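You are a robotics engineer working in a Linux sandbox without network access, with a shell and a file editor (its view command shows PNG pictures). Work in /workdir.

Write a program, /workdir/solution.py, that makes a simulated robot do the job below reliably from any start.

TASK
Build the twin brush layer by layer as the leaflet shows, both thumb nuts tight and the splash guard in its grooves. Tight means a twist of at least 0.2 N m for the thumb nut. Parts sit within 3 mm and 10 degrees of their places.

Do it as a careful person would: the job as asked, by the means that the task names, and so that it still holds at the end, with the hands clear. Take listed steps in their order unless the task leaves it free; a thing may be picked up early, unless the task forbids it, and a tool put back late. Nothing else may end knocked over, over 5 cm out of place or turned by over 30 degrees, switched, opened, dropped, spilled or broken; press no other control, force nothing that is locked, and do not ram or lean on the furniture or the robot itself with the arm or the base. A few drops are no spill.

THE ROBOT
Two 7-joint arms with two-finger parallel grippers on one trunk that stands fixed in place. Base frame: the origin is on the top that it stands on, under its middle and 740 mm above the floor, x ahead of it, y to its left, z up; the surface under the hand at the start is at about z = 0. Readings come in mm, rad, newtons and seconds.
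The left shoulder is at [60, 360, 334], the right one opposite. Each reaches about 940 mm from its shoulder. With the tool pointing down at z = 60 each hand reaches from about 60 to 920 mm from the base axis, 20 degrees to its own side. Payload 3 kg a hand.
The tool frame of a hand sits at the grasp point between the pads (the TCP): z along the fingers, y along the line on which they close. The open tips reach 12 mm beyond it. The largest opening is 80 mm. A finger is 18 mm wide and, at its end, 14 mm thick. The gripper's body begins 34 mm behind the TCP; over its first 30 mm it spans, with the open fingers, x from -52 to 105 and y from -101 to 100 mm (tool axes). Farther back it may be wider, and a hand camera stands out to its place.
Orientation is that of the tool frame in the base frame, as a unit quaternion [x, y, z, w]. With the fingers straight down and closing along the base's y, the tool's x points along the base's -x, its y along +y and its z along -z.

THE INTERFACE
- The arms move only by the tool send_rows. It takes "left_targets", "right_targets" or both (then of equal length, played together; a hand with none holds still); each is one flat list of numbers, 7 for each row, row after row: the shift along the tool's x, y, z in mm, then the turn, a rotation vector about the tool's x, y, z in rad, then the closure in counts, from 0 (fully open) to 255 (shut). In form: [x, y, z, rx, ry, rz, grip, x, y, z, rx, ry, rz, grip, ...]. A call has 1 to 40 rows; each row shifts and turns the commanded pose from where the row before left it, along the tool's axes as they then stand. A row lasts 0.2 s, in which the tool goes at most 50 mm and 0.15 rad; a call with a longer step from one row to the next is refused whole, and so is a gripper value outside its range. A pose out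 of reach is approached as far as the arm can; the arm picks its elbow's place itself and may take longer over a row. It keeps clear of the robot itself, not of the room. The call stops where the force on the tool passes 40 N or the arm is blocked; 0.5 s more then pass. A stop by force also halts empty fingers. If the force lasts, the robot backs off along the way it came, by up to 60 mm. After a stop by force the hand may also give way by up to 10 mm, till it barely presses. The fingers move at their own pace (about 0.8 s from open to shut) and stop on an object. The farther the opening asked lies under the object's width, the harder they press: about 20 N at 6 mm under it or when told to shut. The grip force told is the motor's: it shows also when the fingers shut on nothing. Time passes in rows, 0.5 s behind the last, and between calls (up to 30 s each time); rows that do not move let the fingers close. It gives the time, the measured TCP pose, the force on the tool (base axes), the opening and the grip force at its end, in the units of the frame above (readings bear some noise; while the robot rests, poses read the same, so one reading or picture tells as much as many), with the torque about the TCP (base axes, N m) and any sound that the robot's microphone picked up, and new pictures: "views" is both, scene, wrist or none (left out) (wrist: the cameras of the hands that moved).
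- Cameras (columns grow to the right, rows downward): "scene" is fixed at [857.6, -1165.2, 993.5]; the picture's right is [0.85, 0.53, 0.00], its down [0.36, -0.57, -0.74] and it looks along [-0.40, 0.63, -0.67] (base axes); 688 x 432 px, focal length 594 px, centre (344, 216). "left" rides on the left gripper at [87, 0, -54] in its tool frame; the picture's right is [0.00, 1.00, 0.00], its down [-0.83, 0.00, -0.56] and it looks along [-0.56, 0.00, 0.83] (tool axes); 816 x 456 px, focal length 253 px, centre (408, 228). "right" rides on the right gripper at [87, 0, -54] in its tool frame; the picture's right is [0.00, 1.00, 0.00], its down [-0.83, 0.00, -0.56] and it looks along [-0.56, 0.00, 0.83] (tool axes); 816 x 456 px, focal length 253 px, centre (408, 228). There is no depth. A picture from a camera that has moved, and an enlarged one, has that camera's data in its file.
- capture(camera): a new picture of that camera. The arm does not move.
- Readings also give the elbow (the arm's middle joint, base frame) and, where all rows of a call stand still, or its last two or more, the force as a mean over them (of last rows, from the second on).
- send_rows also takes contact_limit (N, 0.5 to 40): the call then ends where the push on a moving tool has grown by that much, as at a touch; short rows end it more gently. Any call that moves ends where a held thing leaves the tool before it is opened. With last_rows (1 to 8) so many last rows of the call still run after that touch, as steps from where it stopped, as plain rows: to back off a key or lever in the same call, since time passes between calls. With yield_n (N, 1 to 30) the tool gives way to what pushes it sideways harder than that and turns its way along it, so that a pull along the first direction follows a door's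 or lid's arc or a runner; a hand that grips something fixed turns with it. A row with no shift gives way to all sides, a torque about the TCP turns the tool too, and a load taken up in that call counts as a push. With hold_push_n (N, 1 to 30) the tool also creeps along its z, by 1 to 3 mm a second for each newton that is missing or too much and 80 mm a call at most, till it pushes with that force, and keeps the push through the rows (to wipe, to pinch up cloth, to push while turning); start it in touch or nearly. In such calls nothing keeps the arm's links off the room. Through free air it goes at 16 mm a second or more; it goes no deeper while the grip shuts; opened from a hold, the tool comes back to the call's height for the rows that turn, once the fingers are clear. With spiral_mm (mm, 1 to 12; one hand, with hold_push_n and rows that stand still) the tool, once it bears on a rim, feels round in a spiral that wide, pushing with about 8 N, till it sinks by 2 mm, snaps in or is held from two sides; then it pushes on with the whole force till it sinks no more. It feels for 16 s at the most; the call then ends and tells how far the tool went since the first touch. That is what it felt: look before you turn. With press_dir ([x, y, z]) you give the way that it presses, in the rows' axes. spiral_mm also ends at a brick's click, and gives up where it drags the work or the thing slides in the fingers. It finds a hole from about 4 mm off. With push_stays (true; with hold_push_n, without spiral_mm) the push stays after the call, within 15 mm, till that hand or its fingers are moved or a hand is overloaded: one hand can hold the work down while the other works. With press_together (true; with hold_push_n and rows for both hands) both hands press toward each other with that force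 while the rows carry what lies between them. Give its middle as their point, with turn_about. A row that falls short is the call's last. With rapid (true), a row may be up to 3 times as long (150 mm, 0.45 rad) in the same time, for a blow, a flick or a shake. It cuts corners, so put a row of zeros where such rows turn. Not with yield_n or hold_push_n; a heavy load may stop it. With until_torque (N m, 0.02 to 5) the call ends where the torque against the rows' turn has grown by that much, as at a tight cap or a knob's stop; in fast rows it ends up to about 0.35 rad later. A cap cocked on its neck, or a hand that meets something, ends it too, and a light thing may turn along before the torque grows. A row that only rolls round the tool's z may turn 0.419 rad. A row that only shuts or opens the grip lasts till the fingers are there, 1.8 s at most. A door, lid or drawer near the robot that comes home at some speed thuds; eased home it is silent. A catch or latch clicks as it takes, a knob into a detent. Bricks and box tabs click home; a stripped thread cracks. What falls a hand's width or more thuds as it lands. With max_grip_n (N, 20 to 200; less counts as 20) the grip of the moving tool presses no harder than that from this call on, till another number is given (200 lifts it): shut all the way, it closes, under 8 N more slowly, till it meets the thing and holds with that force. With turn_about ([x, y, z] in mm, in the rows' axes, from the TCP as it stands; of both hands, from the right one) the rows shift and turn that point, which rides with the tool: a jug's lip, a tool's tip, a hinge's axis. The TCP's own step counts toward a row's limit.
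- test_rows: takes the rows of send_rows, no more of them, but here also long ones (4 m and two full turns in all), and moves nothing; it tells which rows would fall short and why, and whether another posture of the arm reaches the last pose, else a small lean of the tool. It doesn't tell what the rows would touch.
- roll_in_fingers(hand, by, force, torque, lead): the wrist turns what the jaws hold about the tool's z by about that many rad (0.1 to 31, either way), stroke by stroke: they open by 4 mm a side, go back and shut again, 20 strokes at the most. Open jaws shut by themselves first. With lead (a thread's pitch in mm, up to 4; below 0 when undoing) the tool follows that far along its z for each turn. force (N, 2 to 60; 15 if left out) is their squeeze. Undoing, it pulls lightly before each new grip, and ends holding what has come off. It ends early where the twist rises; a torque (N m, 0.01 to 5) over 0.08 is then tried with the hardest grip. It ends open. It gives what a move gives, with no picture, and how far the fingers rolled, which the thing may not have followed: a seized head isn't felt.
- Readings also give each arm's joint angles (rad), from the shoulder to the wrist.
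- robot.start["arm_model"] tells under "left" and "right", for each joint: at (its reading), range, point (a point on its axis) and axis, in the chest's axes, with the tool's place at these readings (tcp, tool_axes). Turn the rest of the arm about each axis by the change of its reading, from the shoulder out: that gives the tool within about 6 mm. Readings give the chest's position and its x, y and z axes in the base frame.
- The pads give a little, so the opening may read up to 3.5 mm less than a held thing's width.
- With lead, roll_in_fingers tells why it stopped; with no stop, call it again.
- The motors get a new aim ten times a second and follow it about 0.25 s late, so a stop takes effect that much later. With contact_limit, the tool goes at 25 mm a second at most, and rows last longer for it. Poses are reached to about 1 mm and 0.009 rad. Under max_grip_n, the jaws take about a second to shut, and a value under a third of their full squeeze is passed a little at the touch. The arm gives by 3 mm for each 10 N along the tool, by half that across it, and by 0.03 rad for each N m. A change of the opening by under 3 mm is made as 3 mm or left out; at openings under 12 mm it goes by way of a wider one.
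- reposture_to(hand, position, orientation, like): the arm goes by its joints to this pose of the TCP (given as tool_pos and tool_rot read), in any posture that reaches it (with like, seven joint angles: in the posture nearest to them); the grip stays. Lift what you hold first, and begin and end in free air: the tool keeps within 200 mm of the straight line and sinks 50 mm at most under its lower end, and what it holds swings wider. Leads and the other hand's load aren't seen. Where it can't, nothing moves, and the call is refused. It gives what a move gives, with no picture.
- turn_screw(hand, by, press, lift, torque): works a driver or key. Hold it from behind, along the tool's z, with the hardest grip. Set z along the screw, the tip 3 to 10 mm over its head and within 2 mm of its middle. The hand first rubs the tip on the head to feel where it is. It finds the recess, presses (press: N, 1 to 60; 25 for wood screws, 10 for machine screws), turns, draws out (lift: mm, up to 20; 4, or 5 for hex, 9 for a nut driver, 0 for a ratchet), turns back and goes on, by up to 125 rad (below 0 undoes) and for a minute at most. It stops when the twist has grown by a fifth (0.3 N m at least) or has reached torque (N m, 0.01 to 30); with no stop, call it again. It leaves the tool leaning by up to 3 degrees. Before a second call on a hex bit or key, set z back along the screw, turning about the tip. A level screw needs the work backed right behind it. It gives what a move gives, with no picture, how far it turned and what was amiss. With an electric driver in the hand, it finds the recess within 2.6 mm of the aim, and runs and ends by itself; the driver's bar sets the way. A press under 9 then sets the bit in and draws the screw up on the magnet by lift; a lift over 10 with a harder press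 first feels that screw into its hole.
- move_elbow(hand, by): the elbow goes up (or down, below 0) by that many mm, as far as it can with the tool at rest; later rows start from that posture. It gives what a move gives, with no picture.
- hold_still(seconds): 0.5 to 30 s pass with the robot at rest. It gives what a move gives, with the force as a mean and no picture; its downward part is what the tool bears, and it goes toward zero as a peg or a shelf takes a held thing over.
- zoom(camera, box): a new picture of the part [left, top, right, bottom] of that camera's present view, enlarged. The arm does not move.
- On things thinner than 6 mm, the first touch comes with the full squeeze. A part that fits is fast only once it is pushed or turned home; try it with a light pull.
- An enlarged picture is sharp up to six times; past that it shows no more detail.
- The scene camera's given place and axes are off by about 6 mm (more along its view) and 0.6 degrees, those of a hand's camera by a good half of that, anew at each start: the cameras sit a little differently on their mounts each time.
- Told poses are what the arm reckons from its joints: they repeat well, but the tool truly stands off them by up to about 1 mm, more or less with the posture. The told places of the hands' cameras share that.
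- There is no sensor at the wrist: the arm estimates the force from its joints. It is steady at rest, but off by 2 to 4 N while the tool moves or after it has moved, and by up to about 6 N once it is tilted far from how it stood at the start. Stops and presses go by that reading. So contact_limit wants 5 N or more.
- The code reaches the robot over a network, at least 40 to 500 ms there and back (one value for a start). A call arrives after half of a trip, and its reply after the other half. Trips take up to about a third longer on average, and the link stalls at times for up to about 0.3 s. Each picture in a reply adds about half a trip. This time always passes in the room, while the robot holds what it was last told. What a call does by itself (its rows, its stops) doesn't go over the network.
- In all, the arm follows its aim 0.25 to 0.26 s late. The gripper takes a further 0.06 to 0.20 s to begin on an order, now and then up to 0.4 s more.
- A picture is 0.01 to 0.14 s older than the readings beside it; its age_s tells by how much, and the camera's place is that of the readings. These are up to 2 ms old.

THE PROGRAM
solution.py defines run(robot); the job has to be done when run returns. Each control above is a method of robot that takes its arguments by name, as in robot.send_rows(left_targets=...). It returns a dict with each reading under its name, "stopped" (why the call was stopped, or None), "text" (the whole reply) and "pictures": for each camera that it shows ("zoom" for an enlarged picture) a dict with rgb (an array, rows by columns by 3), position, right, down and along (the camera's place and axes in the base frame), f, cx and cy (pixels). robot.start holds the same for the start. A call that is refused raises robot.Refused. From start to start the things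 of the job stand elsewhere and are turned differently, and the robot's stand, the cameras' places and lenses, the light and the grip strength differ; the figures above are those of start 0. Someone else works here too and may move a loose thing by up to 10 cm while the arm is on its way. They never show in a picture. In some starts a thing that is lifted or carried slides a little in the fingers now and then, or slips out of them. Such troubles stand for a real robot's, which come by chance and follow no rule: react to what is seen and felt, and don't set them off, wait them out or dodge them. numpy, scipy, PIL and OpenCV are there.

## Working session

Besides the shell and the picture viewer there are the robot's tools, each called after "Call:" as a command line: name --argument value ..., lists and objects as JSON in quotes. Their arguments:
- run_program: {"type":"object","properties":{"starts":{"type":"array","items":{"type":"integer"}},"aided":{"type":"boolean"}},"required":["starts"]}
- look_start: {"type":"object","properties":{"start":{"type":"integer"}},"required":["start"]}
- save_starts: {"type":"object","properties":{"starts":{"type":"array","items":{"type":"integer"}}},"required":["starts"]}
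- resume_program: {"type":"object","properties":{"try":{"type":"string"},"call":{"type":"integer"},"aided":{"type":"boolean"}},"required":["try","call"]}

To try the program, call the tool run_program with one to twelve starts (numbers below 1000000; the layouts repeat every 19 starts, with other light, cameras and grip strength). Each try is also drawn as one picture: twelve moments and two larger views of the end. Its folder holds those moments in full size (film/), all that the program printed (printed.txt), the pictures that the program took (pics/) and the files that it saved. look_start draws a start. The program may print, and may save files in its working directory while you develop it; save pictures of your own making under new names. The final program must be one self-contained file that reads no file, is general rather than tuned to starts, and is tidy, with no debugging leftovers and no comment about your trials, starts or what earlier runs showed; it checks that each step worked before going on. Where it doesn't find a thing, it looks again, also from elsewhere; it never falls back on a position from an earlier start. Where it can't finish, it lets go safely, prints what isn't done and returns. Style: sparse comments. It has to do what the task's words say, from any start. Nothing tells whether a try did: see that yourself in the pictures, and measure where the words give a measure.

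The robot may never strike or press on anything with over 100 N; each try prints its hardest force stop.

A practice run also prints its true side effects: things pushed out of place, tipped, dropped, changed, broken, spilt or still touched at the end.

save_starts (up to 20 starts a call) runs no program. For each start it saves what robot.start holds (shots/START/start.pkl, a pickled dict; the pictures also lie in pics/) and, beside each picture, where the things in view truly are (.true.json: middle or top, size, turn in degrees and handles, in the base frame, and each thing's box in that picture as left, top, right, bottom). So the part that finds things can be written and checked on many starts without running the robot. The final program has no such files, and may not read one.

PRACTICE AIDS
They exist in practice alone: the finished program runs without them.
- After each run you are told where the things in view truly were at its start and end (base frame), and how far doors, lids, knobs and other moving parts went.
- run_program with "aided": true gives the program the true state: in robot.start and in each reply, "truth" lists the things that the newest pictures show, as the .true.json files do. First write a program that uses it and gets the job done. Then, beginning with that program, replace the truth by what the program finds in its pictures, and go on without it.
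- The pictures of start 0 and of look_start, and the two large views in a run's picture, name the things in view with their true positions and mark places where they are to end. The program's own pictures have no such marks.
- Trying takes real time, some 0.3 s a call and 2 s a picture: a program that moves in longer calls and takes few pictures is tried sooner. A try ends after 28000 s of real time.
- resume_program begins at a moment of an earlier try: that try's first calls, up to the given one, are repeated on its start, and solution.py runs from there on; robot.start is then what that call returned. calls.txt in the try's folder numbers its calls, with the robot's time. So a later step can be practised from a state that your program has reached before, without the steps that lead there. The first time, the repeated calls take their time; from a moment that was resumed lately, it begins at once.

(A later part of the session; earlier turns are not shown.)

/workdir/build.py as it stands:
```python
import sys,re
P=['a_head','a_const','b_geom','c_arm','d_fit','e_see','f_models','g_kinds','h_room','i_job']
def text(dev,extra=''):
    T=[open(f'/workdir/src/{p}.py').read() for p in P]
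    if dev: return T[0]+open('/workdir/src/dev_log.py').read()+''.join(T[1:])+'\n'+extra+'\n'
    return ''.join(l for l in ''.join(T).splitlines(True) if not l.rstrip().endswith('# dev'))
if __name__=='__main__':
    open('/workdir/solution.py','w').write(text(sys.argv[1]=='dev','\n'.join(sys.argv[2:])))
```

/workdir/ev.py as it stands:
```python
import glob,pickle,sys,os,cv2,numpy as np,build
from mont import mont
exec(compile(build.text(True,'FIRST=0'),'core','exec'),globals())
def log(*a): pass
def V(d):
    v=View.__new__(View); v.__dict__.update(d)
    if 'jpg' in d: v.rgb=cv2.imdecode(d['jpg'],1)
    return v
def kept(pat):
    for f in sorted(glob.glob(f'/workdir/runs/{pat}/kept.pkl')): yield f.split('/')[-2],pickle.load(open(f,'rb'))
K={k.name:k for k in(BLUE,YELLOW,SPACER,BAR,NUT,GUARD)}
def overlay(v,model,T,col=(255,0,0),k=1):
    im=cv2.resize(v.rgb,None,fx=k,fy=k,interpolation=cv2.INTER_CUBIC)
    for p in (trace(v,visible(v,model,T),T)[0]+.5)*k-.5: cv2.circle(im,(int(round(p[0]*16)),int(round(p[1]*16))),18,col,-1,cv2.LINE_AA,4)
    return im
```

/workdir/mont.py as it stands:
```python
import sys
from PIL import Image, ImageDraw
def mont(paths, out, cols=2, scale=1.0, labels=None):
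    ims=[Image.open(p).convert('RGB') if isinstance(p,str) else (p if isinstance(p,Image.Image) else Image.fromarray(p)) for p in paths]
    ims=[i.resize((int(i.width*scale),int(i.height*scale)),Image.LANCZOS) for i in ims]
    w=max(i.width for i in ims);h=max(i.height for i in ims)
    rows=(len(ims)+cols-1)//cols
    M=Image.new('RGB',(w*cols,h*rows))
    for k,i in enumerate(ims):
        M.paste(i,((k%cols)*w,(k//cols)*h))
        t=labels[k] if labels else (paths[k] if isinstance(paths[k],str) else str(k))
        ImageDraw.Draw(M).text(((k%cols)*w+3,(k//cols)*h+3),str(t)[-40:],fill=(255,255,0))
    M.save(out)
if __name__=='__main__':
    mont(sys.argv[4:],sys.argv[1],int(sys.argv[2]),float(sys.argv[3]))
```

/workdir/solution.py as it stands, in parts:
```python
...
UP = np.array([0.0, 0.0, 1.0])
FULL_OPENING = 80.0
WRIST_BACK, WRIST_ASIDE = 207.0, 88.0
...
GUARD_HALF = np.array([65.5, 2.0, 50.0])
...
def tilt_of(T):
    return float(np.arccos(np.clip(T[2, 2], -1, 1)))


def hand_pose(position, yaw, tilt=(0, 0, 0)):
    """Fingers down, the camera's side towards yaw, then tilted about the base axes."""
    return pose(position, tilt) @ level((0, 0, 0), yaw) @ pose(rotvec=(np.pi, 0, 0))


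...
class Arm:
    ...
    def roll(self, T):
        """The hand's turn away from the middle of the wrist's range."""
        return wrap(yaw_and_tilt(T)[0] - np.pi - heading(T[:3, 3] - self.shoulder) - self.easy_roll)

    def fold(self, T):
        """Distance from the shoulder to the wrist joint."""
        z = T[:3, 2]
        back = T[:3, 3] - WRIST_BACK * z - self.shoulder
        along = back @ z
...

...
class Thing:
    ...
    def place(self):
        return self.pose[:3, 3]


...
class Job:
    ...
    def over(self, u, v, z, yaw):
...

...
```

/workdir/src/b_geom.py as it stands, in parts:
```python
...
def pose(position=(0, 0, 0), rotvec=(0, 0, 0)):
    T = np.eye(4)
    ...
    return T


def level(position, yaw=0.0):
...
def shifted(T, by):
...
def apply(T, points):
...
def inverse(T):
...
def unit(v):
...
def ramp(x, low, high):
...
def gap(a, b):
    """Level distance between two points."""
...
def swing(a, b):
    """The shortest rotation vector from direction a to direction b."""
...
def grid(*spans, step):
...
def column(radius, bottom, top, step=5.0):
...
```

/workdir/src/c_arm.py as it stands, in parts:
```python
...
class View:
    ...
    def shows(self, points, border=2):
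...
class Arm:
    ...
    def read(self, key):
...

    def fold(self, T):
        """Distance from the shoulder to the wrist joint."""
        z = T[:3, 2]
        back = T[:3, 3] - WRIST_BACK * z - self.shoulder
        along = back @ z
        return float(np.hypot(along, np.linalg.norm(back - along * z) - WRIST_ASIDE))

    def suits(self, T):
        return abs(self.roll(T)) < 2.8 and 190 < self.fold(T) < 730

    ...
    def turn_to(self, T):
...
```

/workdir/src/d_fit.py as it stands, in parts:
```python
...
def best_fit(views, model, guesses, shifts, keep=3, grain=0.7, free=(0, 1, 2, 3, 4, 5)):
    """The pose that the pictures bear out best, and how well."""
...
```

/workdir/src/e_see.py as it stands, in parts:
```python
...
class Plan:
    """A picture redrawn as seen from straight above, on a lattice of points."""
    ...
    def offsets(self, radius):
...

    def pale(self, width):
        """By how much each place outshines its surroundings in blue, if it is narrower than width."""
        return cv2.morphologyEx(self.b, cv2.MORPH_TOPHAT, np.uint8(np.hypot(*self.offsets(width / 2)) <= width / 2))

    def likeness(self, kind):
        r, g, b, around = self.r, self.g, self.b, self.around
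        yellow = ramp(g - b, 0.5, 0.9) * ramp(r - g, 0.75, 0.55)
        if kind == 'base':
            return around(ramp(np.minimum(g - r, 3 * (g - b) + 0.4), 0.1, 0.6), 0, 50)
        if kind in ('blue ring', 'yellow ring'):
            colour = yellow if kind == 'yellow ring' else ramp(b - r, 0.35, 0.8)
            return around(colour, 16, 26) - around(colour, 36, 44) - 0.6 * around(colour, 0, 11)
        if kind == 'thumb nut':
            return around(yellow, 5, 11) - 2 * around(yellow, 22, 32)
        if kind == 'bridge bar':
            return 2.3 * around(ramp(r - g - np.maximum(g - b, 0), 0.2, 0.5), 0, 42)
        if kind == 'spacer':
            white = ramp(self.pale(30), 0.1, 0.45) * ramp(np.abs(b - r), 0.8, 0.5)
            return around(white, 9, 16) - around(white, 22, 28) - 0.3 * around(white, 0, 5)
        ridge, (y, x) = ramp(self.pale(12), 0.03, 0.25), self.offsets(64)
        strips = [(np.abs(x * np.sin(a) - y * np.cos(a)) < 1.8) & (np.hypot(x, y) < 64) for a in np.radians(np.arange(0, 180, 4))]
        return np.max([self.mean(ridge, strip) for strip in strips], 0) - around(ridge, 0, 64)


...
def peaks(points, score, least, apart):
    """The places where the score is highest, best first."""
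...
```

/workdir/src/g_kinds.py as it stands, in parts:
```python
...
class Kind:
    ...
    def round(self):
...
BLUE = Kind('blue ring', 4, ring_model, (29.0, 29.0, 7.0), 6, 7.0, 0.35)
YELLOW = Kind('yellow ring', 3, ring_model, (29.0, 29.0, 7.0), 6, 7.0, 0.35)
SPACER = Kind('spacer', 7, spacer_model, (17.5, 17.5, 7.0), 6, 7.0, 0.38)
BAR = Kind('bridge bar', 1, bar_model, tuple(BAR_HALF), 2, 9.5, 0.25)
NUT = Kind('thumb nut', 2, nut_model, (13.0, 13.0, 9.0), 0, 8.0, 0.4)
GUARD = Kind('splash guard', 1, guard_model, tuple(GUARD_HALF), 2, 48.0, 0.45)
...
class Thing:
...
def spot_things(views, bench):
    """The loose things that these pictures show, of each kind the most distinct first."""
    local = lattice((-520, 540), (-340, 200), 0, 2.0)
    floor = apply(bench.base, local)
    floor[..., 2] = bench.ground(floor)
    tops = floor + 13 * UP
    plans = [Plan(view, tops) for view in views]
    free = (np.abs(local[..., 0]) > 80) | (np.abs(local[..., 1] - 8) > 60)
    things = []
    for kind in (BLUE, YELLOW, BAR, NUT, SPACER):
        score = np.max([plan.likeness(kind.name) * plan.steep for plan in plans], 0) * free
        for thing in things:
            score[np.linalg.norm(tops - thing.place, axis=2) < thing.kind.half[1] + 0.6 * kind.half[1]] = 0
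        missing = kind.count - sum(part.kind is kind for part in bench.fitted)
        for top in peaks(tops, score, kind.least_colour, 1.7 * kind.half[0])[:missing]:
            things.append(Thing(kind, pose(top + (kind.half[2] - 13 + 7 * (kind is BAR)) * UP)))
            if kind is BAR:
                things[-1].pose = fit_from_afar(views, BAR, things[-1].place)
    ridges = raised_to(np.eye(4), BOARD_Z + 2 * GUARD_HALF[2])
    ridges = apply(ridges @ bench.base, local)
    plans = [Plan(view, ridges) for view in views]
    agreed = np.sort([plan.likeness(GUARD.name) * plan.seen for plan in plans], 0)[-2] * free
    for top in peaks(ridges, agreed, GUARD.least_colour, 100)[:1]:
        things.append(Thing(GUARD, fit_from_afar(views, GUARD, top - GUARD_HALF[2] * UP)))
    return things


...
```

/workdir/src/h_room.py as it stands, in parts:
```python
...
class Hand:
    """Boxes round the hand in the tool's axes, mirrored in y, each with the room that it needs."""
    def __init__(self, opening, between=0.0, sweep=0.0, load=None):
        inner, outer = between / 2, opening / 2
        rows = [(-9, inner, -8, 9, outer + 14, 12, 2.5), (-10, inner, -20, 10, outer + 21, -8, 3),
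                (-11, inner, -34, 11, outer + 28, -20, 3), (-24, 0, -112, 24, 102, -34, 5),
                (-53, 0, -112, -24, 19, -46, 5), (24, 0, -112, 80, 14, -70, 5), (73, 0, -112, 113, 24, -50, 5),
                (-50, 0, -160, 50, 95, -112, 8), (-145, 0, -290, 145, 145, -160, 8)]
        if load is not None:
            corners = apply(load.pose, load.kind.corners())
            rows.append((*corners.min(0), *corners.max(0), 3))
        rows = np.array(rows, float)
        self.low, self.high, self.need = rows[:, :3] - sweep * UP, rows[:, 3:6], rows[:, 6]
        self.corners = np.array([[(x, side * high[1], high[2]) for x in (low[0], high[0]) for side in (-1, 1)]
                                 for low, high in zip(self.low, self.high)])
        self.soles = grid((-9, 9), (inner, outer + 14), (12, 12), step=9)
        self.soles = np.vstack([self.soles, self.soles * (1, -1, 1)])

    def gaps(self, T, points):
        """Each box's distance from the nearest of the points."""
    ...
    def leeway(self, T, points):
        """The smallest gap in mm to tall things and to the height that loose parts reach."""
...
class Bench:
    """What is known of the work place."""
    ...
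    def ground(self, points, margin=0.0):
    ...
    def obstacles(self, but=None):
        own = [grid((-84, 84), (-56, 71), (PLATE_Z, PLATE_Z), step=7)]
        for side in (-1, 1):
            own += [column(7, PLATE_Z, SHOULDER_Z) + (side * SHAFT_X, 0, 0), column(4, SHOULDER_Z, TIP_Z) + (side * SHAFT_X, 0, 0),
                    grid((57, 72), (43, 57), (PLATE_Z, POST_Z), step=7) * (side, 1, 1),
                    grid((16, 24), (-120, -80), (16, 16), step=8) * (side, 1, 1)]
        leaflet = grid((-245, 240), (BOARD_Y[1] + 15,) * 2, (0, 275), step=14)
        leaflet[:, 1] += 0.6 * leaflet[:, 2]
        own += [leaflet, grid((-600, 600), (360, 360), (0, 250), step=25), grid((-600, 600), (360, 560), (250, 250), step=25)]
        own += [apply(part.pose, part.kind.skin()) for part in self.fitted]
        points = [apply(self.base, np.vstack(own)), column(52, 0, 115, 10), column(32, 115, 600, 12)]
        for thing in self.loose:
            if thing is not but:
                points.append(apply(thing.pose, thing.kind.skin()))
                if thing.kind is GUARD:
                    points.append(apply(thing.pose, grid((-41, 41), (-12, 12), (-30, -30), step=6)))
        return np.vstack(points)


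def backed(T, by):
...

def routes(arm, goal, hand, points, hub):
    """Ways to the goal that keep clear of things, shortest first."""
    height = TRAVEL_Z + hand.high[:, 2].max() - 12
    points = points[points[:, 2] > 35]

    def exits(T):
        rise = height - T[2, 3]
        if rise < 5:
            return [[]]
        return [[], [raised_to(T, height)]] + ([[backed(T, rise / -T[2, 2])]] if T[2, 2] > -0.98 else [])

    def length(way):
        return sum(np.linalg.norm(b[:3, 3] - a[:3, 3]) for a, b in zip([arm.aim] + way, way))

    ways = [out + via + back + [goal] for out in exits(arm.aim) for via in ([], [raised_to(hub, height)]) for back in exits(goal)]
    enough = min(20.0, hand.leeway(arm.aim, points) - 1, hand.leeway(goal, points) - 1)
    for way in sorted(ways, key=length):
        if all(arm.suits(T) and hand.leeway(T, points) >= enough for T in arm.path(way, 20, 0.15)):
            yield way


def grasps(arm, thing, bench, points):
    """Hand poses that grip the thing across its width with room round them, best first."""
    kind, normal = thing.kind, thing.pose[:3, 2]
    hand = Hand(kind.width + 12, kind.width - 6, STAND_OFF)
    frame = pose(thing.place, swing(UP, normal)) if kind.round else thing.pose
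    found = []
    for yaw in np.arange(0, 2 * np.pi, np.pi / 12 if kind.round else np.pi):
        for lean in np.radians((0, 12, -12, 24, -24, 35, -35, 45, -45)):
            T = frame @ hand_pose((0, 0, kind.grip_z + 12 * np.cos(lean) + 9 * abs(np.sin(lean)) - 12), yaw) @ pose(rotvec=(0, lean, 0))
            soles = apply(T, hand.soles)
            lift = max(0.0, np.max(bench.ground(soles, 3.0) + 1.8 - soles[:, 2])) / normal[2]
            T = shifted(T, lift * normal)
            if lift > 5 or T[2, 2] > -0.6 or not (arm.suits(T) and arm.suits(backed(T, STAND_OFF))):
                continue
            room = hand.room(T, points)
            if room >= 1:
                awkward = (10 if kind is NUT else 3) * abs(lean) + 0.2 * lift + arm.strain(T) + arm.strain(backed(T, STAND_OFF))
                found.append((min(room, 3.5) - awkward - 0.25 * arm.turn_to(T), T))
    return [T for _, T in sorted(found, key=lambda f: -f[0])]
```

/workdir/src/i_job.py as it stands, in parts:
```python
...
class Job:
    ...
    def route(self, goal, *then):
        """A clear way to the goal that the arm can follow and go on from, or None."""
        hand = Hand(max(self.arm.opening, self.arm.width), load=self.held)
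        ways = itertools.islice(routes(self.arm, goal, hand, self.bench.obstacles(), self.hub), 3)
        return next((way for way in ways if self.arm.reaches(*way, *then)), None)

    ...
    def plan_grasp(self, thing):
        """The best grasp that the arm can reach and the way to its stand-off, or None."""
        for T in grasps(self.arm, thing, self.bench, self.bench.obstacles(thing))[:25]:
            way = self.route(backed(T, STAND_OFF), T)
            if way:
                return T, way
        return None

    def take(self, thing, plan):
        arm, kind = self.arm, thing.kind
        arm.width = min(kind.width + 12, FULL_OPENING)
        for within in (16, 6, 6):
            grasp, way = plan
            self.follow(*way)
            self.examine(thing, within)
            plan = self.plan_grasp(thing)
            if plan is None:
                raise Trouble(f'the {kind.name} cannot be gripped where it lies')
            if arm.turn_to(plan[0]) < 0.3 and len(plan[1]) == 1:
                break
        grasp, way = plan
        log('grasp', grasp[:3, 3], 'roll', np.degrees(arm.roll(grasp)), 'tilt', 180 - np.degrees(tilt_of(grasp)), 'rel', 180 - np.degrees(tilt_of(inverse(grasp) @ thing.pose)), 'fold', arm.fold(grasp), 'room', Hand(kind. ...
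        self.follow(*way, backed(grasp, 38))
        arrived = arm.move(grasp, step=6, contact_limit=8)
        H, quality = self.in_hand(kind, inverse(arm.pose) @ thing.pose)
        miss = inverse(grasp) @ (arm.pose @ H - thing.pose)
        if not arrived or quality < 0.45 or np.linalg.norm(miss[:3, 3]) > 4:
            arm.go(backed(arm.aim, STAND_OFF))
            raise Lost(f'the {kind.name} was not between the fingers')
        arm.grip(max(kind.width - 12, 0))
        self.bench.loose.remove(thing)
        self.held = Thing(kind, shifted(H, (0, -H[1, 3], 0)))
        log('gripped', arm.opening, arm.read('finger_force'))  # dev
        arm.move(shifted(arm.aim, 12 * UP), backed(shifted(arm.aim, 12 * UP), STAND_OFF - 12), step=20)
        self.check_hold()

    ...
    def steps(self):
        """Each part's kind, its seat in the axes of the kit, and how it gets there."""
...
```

View /workdir/v/a.png

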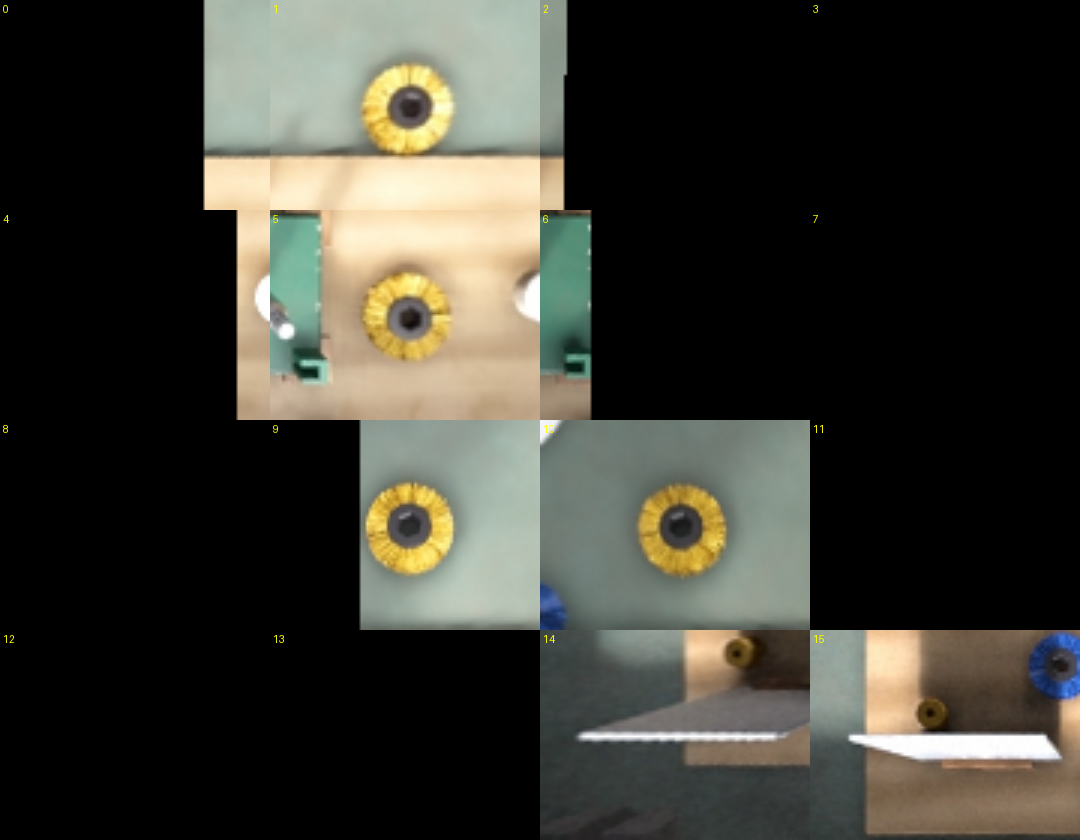

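```bash
cd /workdir; python3 - <<'E'
s=open('src/e_see.py').read()
a=s.index('    def pale('); b=s.index("        if kind == 'base'")
s=s[:a]+'''    def excess(self, values, width):
        """By how much each patch that is narrower than width stands out from its surroundings."""
        return cv2.morphologyEx(values, cv2.MORPH_TOPHAT, np.uint8(np.hypot(*self.offsets(width / 2)) <= width / 2))

    def likeness(self, kind):
        r, g, b, around = self.r, self.g, self.b, self.around
        yellow = ramp(self.excess(np.maximum(g - b, 0.2), 34), 0.15, 0.45) * ramp(r - g, 0.75, 0.55)
'''+s[b:]
s=s.replace("self.pale(30)","self.excess(b, 30)").replace("self.pale(12)","self.excess(b, 12)")
open('src/e_see.py','w').write(s)
s=open('src/g_kinds.py').read()
a=s.index("                things[-1].pose = fit_from_afar")
s=s[:a]+'''                things[-1].pose = fit_from_afar(views, BAR, things[-1].place)[0]
    ridges = apply(bench.base, local) + (BOARD_Z + 2 * GUARD_HALF[2]) * UP
    score = np.max([plan.likeness(GUARD.name) * plan.seen for plan in (Plan(view, ridges) for view in views)], 0) * free
    fits = [fit_from_afar(views, GUARD, top - GUARD_HALF[2] * UP) for top in peaks(ridges, score, GUARD.least_colour, 70)[:10]]
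    T, quality = max(fits, key=lambda fit: fit[1], default=(None, 0))
    log('guard fits', sorted([round(float(f[1]), 2) for f in fits])[-3:])  # dev
    return things + [Thing(GUARD, T)] * int(quality > 0.33)


def fit_from_afar(views, kind, middle):
    nearest = sorted((view for view in views if view.shows(middle, 20)), key=lambda view: gap(view.eye, middle))[:2]
    if len(nearest) < 2:
        return pose(middle), 0.0
    guesses = [level(middle, yaw) for yaw in np.radians(np.arange(0, 180, 3))]
    return best_fit(nearest, kind.model, guesses, grid((-20, 20), (-20, 20), (0, 0), step=2.0), 3, 2.0, (0, 1, 5))


'''
open('src/g_kinds.py','w').write(s)
E
cat > s.py <<'E'
from ev import *
import ev,time
ev.log=lambda *a:print(*a,end=' ')
opk=peaks
def pk(points,score,least,apart):
    r=opk(points,score,least*.6,apart); S.append([round(float(score[np.unravel_index(np.linalg.norm(points-p,axis=2).argmin(),score.shape)]),2) for p in r]); return opk(points,score,least,apart)
ev.peaks=pk
X=pickle.load(open('ba.pkl','rb'))
for f in sorted(glob.glob('runs/011*/s1.pkl'))+sorted(glob.glob('runs/009*/data.pkl')):
    d=pickle.load(open(f,'rb')); b=Bench(); t=time.time(); S=[]
    if 'log' in d: b.base=d['base']; vs=[V(e['view']) for e in d['log'] if e['tag']=='survey']
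    else:
        x=X[f.split('/')[1]]; b.base=level(x[6:9]*(1,1,0),x[9]); vs=[V(d['survey'+k]) for k in 'ABC']
        for v in vs: v.camera=v.told@pose(x[:3],x[3:6])
    th=spot_things(vs,b); o=[]
    for x in th:
        c=[gap(q['centre'],x.place) for q in d['truth'] if q['name'].split()[-1]==x.kind.name.split()[-1] and q['name'][:3]==x.kind.name[:3]]
        if c and min(c)>5: o.append(x.kind.name[:3]+'%.0f'%min(c))
    print(f[9:17],len(th),' '.join(o),[s[k.count-1:k.count+1] for s,k in zip(S,(BLUE,YELLOW,BAR,NUT,SPACER))],round(time.time()-t,1))
E
python3 s.py
```

```text
guard fits [0.37, 0.39, 0.78] start0/s 18  [[0.87], [0.84, 0.24], [0.95], [0.91], [0.73, 0.42]] 6.4
guard fits [0.36, 0.37, 0.75] start10/ 18  [[0.95], [0.93, 0.26], [0.96], [0.76, 0.31], [0.7, 0.47]] 5.6
guard fits [0.29, 0.3, 0.71] start12/ 18 blu7 blu5 [[0.94], [0.63, 0.27], [0.94], [0.97], [0.87, 0.39]] 4.5
guard fits [0.41, 0.41, 0.72] start3/s 18  [[0.95], [0.92, 0.26], [0.96], [0.94], [0.8, 0.4]] 5.7
guard fits [0.38, 0.41, 0.75] start7/s 18  [[0.97], [0.86, 0.31], [0.97], [0.96, 0.24], [0.56, 0.44]] 6.1
guard fits [0.39, 0.49, 0.66] start8/s 18  [[0.91], [0.98, 0.23], [0.96], [1.0], [0.56, 0.42]] 4.1
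guard fits [0.3, 0.34, 0.68] start1/d 18 bri32 spa7 [[0.7], [0.98, 0.28], [0.37, 0.35], [0.97], [0.61, 0.37]] 3.3
guard fits [0.31, 0.41, 0.76] start13/ 17 bri40 spa7 [[0.23, 0.22], [0.93], [0.33, 0.32], [0.98], [0.4, 0.37]] 3.7
guard fits [0.3, 0.31, 0.69] start16/ 18 bri39 [[0.97], [0.9, 0.27], [0.25, 0.25], [0.91], [0.73, 0.37]] 3.1
guard fits [0.3, 0.34, 0.78] start4/d 18 bri33 [[0.95], [0.92], [0.32, 0.32], [0.95], [0.57, 0.42]] 3.2
guard fits [0.35, 0.41, 0.71] start5/d 18 yel6 bri37 spa150 [[0.96], [0.96, 0.22], [0.41, 0.38], [0.99], [0.4, 0.33]] 3.6
guard fits [0.26, 0.3, 0.65] start9/d 18 yel143 bri37 thu802 spa298 [[0.95], [0.92, 0.27], [0.32, 0.31], [0.93], [0.42, 0.37]] 3.2
```

```bash
cd /workdir; sed -i 's/int(quality > 0.33)/int(quality > 0.52)/' src/g_kinds.py; python3 build.py dev FIRST=14; python3 -c "import solution"
```

```text
(no output)
```

Call:
run_program --starts '[4]' --aided true

```text
start 4: the program crashed; ended at 37 s after 24 calls; force stops 0; side effects: none; picture: runs/012_start4/film.png
truly, at the start (base frame, mm): blue brush ring middle [203.0, -193.0, 16.0], turned 90.0 degrees; spacer middle [626.0, -404.0, 16.0], turned 176.0 degrees; yellow brush ring middle [441.0, -570.0, 7.0], turned 141.0 degrees; spacer middle [438.0, -59.0, 16.0], turned 157.0 degrees; blue brush ring middle [339.0, -134.0, 16.0], turned -23.0 degrees; spacer middle [590.0, -226.0, 16.0], turned 152.0 degrees; yellow brush ring middle [544.0, -340.0, 16.0], turned -12.0 degrees; spacer middle [244.0, -23.0, 16.0], turned -72.0 degrees; blue brush ring middle [270.0, -341.0, 10.0], turned 111.0 degrees; spacer middle [667.0, -346.0, 16.0], turned -167.0 degrees; yellow brush ring middle [544.0, -474.0, 16.0], turned 10.0 degrees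; spacer middle [78.0, -126.0, 13.0], turned -173.0 degrees; blue brush ring middle [327.0, 95.0, 15.0], turned 128.0 degrees; spacer middle [624.0, -514.0, 16.0], turned -106.0 degrees; bridge bar middle [357.0, -322.0, 21.0], turned -45.0 degrees; splash guard middle [283.0, 35.0, 59.0], turned -45.0 degrees
truly, at the end (base frame, mm): blue brush ring middle [203.0, -193.0, 16.0], turned 90.0 degrees; spacer middle [626.0, -404.0, 16.0], turned 176.0 degrees; yellow brush ring middle [441.0, -570.0, 7.0], turned 141.0 degrees; spacer middle [438.0, -59.0, 16.0], turned 157.0 degrees; blue brush ring middle [339.0, -134.0, 16.0], turned -23.0 degrees; spacer middle [590.0, -226.0, 16.0], turned 152.0 degrees; yellow brush ring middle [544.0, -340.0, 16.0], turned -12.0 degrees; spacer middle [244.0, -23.0, 16.0], turned -72.0 degrees; blue brush ring middle [270.0, -341.0, 10.0], turned 111.0 degrees; spacer middle [667.0, -346.0, 16.0], turned -167.0 degrees; yellow brush ring middle [544.0, -474.0, 16.0], turned 10.0 degrees; spacer middle [78.0, -126.0, 13.0], turned -173.0 degrees; blue brush ring middle [327.0, 95.0, 15.0], turned 128.0 degrees; spacer middle [624.0, -514.0, 16.0], turned -106.0 degrees; bridge bar middle [357.0, -322.0, 21.0], turned -45.0 degrees; splash guard middle [283.0, 35.0, 59.0], turned -45.0 degrees
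Traceback (most recent call last):
  File "solution.py", line 1150, in run
    Job(robot).build()
    ~~~~~~~~~~~~~~~~^^
  File "solution.py", line 1136, in build
    self.fetch(kind)
    ~~~~~~~~~~^^^^^^
  File "solution.py", line 1021, in fetch
    raise Trouble(f'no {kind.name} can be gripped')
<run_path>.Trouble: no bridge bar can be gripped
```

```bash
cd /workdir; cat runs/012*/log.txt | cut -c1-600
```

```text
calibrated [-2.1 0.2 -0.0] [0.2 -0.0 0.1] [429.3 -250.9] -45.22
STEP bridge bar [0.0 0.0 127.5] 22.00
guard fits [0.42, 0.48, 0.75]
survey [('blu', 342, -135, 16), ('blu', 203, -193, 16), ('blu', 271, -341, 7), ('blu', 329, 97, 7), ('yel', 546, -473, 16), ('yel', 442, -568, 7), ('yel', 545, -339, 16), ('bri', 359, -321, 20), ('thu', 143, 26, 18), ('thu', 699, -434, 18), ('spa', 625, -513, 16), ('spa', 668, -344, 16), ('spa', 246, -24, 16), ('spa', 627, -404, 16), ('spa', 592, -227, 16), ('spa', 441, -59, 16), ('spa', 75, -126, 7), ('spl', 285, 35, 59)]
NO PLAN bridge bar [358.8 -321.4 20.5]
```

```bash
cd /workdir; wc -l src/*.py solution.py; cat >> ev.py <<'E'
class FakeRobot:
    class Refused(Exception): pass
    def __init__(s,n): s.start=pickle.load(open(f'/workdir/shots/{n}/start.pkl','rb'))
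    def test_rows(s,**k): return dict(text='every row is in reach')
E
cat > s.py <<'E'
from ev import *
import time
n,k=next(kept('012*')); e=k[0]; J=Job(FakeRobot(4)); J.bench.base=e['base']; J.bench.loose=spot_things([V(v) for v in e['views']],J.bench)
J.arm.aim=J.over(-280,150,330,0)
for t in J.bench.loose:
    t0=time.time(); P=J.bench.obstacles(t); G=grasps(J.arm,t,J.bench,P); t1=time.time(); pl=J.plan_grasp(t)
    print(t.kind.name,t.place.round(),len(P),len(G),pl and (len(pl[1]),round(np.degrees(J.arm.roll(pl[0]))),round(180-np.degrees(tilt_of(pl[0]))),round(J.arm.fold(pl[0]))),round(t1-t0,2),round(time.time()-t1,2))
t=[t for t in J.bench.loose if t.kind is BAR][0]; T=t.pose@hand_pose((0,0,9.5),0); print(Hand(38,20,70).gaps(T,J.bench.obstacles(t)),J.arm.fold(T),J.arm.roll(T))
E
python3 s.py
```

```text
    17 src/a_const.py
    13 src/a_head.py
    91 src/b_geom.py
   166 src/c_arm.py
   176 src/d_fit.py
    44 src/dev_collect.py
    16 src/dev_log.py
    54 src/dev_phys.py
    96 src/dev_stage1.py
    63 src/e_see.py
    54 src/f_models.py
    95 src/g_kinds.py
   121 src/h_room.py
   340 src/i_job.py
  1154 solution.py
  2500 total
blue ring [ 342. -135.   16.] 8638 56 (1, 66, 0, 292) 0.21 0.23
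blue ring [ 203. -193.   16.] 8638 9 (1, -34, 24, 237) 0.09 0.1
blue ring [ 271. -341.    7.] 8638 0 None 0.04 0.04
blue ring [329.  97.   7.] 8638 0 None 0.02 0.02
yellow ring [ 546. -473.   16.] 8638 117 (2, 28, 0, 424) 0.2 0.21
yellow ring [ 442. -568.    7.] 8638 122 (1, 29, 0, 365) 0.15 0.16
yellow ring [ 545. -339.   16.] 8638 64 (2, 58, 0, 411) 0.2 0.23
bridge bar [ 359. -321.   20.] 8692 0 None 0.02 0.02
thumb nut [143.  26.  18.] 8850 3 (1, -93, 24, 382) 0.2 0.2
thumb nut [ 699. -434.   18.] 8850 116 (1, 37, 0, 564) 0.18 0.2
spacer [ 625. -513.   16.] 8815 131 (1, 30, 0, 508) 0.19 0.2
spacer [ 668. -344.   16.] 8815 63 (1, 13, 0, 530) 0.18 0.2
spacer [246. -24.  16.] 8815 13 (1, -46, 12, 284) 0.2 0.21
spacer [ 627. -404.   16.] 8815 89 (1, 34, 0, 491) 0.19 0.21
spacer [ 591. -226.   16.] 8815 4 (1, -14, 0, 471) 0.19 0.2
spacer [441. -59.  16.] 8815 2 (1, -53, 12, 378) 0.2 0.22
spacer [  75. -126.    7.] 8815 0 None 0.03 0.03
splash guard [285.  35.  59.] 8059 18 (1, 30, 0, 367) 0.02 0.03
[ 6.81326361 13.51771272 25.          0.         40.         40.
 40.          0.64219799 40.        ] 234.1420638562276 -1.7060379127742673
```

```bash
cd /workdir; python3 - <<'E'
s=open('src/h_room.py').read()
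a=s.index("                (-11, inner"); b=s.index("        if load is not None")
s=s[:a]+'''                (-11, inner, -34, 11, outer + 28, -20, 3), (-24, 0, -112, 24, 102, -34, 4),
                (-53, 0, -112, -24, 19, -46, 4), (24, 0, -112, 80, 14, -70, 4), (73, 0, -112, 113, 24, -50, 4),
                (-46, 0, -160, 46, 46, -100, 5), (-30, 0, -160, 30, 92, -112, 5), (-60, 0, -280, 60, 60, -160, 8)]
'''+s[b:]
s=s.replace("column(52, 0, 115, 10), column(32, 115, 600, 12)]","column(50, 0, 115, 10), column(28, 115, 330, 12)]")
a=s.index("def grasps(")
s=s[:a]+'''def grasps(arm, thing, bench, points):
    """Hand poses that grip the thing across its width with room round them, and their openings, best first."""
    kind, normal = thing.kind, thing.pose[:3, 2]
    frame = pose(thing.place, swing(UP, normal)) if kind.round else thing.pose
    yaws = np.arange(0, 2 * np.pi, np.pi / 12 if kind.round else np.pi)
    found = []
    for aside in (0, -6, 6, -13, 13) if kind is BAR else (0,):
        hand = Hand(kind.width + 12 + 2 * abs(aside), kind.width - 6, STAND_OFF)
        for yaw, lean in itertools.product(yaws, np.radians((0, 12, -12, 24, -24, 35, -35, 45, -45))):
            height = kind.grip_z + 12 * np.cos(lean) + 9 * abs(np.sin(lean)) - 12
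            T = frame @ hand_pose((0, aside, height), yaw) @ pose(rotvec=(0, lean, 0))
            soles = apply(T, hand.soles)
            lift = max(0.0, np.max(bench.ground(soles, 3.0) + 1.8 - soles[:, 2])) / normal[2]
            T = shifted(T, lift * normal)
            if lift > 5 or T[2, 2] > -0.6 or not (arm.suits(T) and arm.suits(backed(T, STAND_OFF))):
                continue
            room = hand.room(T, points)
            if room >= 1 and wrist_leeway(arm, T, points) > 10:
                awkward = (10 if kind is NUT else 3) * abs(lean) + 0.2 * lift + 0.05 * abs(aside)
                strain = arm.strain(T) + arm.strain(backed(T, STAND_OFF)) + 0.25 * arm.turn_to(T)
                found.append((min(room, 3.5) - awkward - strain, T, hand.opening))
    return [(T, opening) for _, T, opening in sorted(found, key=lambda f: -f[0])]


'''
s=s.replace('''def routes(''','''def wrist_leeway(arm, T, points):
    wrist = arm.wrist(T)
    return min(np.linalg.norm(points - wrist, axis=1).min(), wrist[2] - 35) - 62


def routes(''')
s=s.replace("        inner, outer = between / 2, opening / 2\n","        self.opening, inner, outer = opening, between / 2, opening / 2\n")
s=s.replace('''    enough = min(20.0, hand.leeway(arm.aim, points) - 1, hand.leeway(goal, points) - 1)
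''','''    enough = min(20.0, leeway(arm.aim) - 1, leeway(goal) - 1)
''').replace("hand.leeway(T, points) >= enough","leeway(T) >= enough").replace('''    def length(way):''','''    def leeway(T):
        return min(hand.leeway(T, points), wrist_leeway(arm, T, points))

    def length(way):''')
open('src/h_room.py','w').write(s)
s=open('src/c_arm.py').read()
a=s.index("    def fold("); b=s.index("    def suits(")
s=s[:a]+'''    def wrist(self, T):
        """Where the forearm ends."""
        z = T[:3, 2]
        back = T[:3, 3] - WRIST_BACK * z
        inward = self.shoulder - back
        return back + WRIST_ASIDE * unit(inward - (inward @ z) * z)

    def fold(self, T):
        return float(np.linalg.norm(self.wrist(T) - self.shoulder))

'''+s[b:]
open('src/c_arm.py','w').write(s)
s=open('src/i_job.py').read()
s=s.replace('''        for T in grasps(self.arm, thing, self.bench, self.bench.obstacles(thing))[:25]:
            way = self.route(backed(T, STAND_OFF), T)
            if way:
                return T, way
''','''        for T, opening in grasps(self.arm, thing, self.bench, self.bench.obstacles(thing))[:25]:
            self.arm.width = opening
            way = self.route(backed(T, STAND_OFF), T)
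            if way:
                return T, way
''').replace("        arm.width = min(kind.width + 12, FULL_OPENING)\n        for within","        for within")
s=s.replace("Hand(max(self.arm.opening, self.arm.width), load=self.held)","Hand(self.arm.opening if self.held else self.arm.width, load=self.held)")
s=s.replace("Hand(kind.width + 12, kind.width - 6, STAND_OFF).room","Hand(arm.width, kind.width - 6, STAND_OFF).room")
open('src/i_job.py','w').write(s)
E
cat > plan_all.py <<'E'
from ev import *
import json
for n in range(19):
    J=Job(FakeRobot(n)); T={}
    for f in glob.glob(f'shots/{n}/pics/*.true.json'):
        j=json.load(open(f))
        for t in (j if isinstance(j,list) else j['things']): T[tuple(t['centre'])]=t
    B=J.bench.base=level(np.array((427.8,-251,0))-35*(n==1)*np.array([1,1,0]),-np.pi/4)
    for t in T.values():
        k=K.get(t['name'].replace(' brush',''))
        if not k: continue
        c=np.array(t['centre']); l=apply(inverse(B),c); P=level(c,np.radians(t['yaw']))
        if t['tilt']>3:
            out=min([(420-l[0],(1,0,0)),(l[0]+420,(-1,0,0)),(170-l[1],(0,1,0)),(l[1]+150,(0,-1,0))],key=lambda x:abs(x[0]))[1]
            P=pose(c,np.cross(UP,B[:3,:3]@out)*np.radians(t['tilt']))@level((0,0,0),np.radians(t['yaw']))
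        J.bench.loose.append(Thing(k,P))
    if not any(t.kind is GUARD for t in J.bench.loose): J.bench.loose.append(Thing(GUARD,B@level((-305,100,59))))
    full=[Thing(k,s) for k,s,_ in J.steps()[:14]]
    o=[]
    for t in J.bench.loose:
        r=[]
        for fitted in([],full):
            J.bench.fitted=fitted; J.arm.aim=J.hub; pl=J.plan_grasp(t)
            r.append(pl and (round(180-np.degrees(tilt_of(inverse(pl[0])@t.pose))),round(Hand(J.arm.width,t.kind.width-6,70).room(pl[0],J.bench.obstacles(t)),1)))
        if t.kind is BAR and n>1: continue
        if None in r or max(x[0] for x in r)>(24 if t.kind is not NUT else 0) or min(x[1] for x in r)<1.5:
            L=J.left; L.aim=L.pose; g=grasps(L,t,J.bench,J.bench.obstacles(t))
            o.append('%s(%d,%d) %s L%d'%(t.kind.name[:3],*t.place[:2],str(r).replace('np.float64',''),len(g)))
    print(n,len(J.bench.loose),'; '.join(o),flush=True)
E
python3 plan_all.py
```

```text
0 16 yel(225,-270) [(45, (4.2)), (45, (3.6))] L55; blu(121,-170) [(45, (4.1)), (45, (4.1))] L54; bri(357,-322) [(12, (1.1)), None] L0
1 16 blu(283,-425) [(35, (3.7)), (35, (3.7))] L24; spa(691,-337) [(45, (2.6)), (45, (2.6))] L0; blu(100,-232) [(45, (3.1)), (45, (3.1))] L101; bri(322,-357) [None, None] L0
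2 16 blu(221,-353) [(35, (2.5)), (35, (2.5))] L104; spa(40,-208) [(35, (2.5)), (35, (2.5))] L95
3 16 blu(120,-184) [(45, (3.2)), (45, (3.2))] L76; blu(212,-285) [(35, (4.4)), (35, (4.4))] L121
4 16 blu(270,-341) [(35, (3.5)), (35, (3.2))] L77; spa(78,-126) [None, None] L20
5 16 
6 16 blu(301,-369) [(35, (3.4)), (35, (3.4))] L61; spa(303,-40) [None, None] L4; spa(92,-148) [(45, (4.4)), (45, (4.4))] L53
7 16 
8 16 blu(164,-195) [(35, (4.0)), (35, (4.0))] L132; yel(267,-267) [(35, (3.8)), (12, (5.0))] L107
9 16 blu(248,-294) [(45, (4.1)), (35, (3.8))] L58
10 16 spa(45,-160) [(35, (2.3)), (35, (2.3))] L49
11 16 blu(250,-304) [(45, (3.5)), (35, (3.8))] L59; blu(146,-192) [(45, (4.2)), (45, (4.2))] L64
12 16 blu(214,-260) [(45, (4.2)), (45, (3.8))] L63
13 16 blu(90,-202) [(35, (2.5)), (35, (2.5))] L104
14 16 spa(100,-121) [(35, (4.0)), (35, (4.0))] L66
15 16 
16 16 blu(216,-262) [(45, (4.2)), (45, (3.7))] L64; blu(104,-164) [(35, (4.5)), (35, (4.5))] L78
17 16 blu(201,-246) [(45, (4.2)), (45, (4.2))] L59; blu(76,-206) [(35, (2.5)), (35, (2.5))] L102
18 16 blu(197,-247) [(45, (4.9)), (45, (4.9))] L56
```

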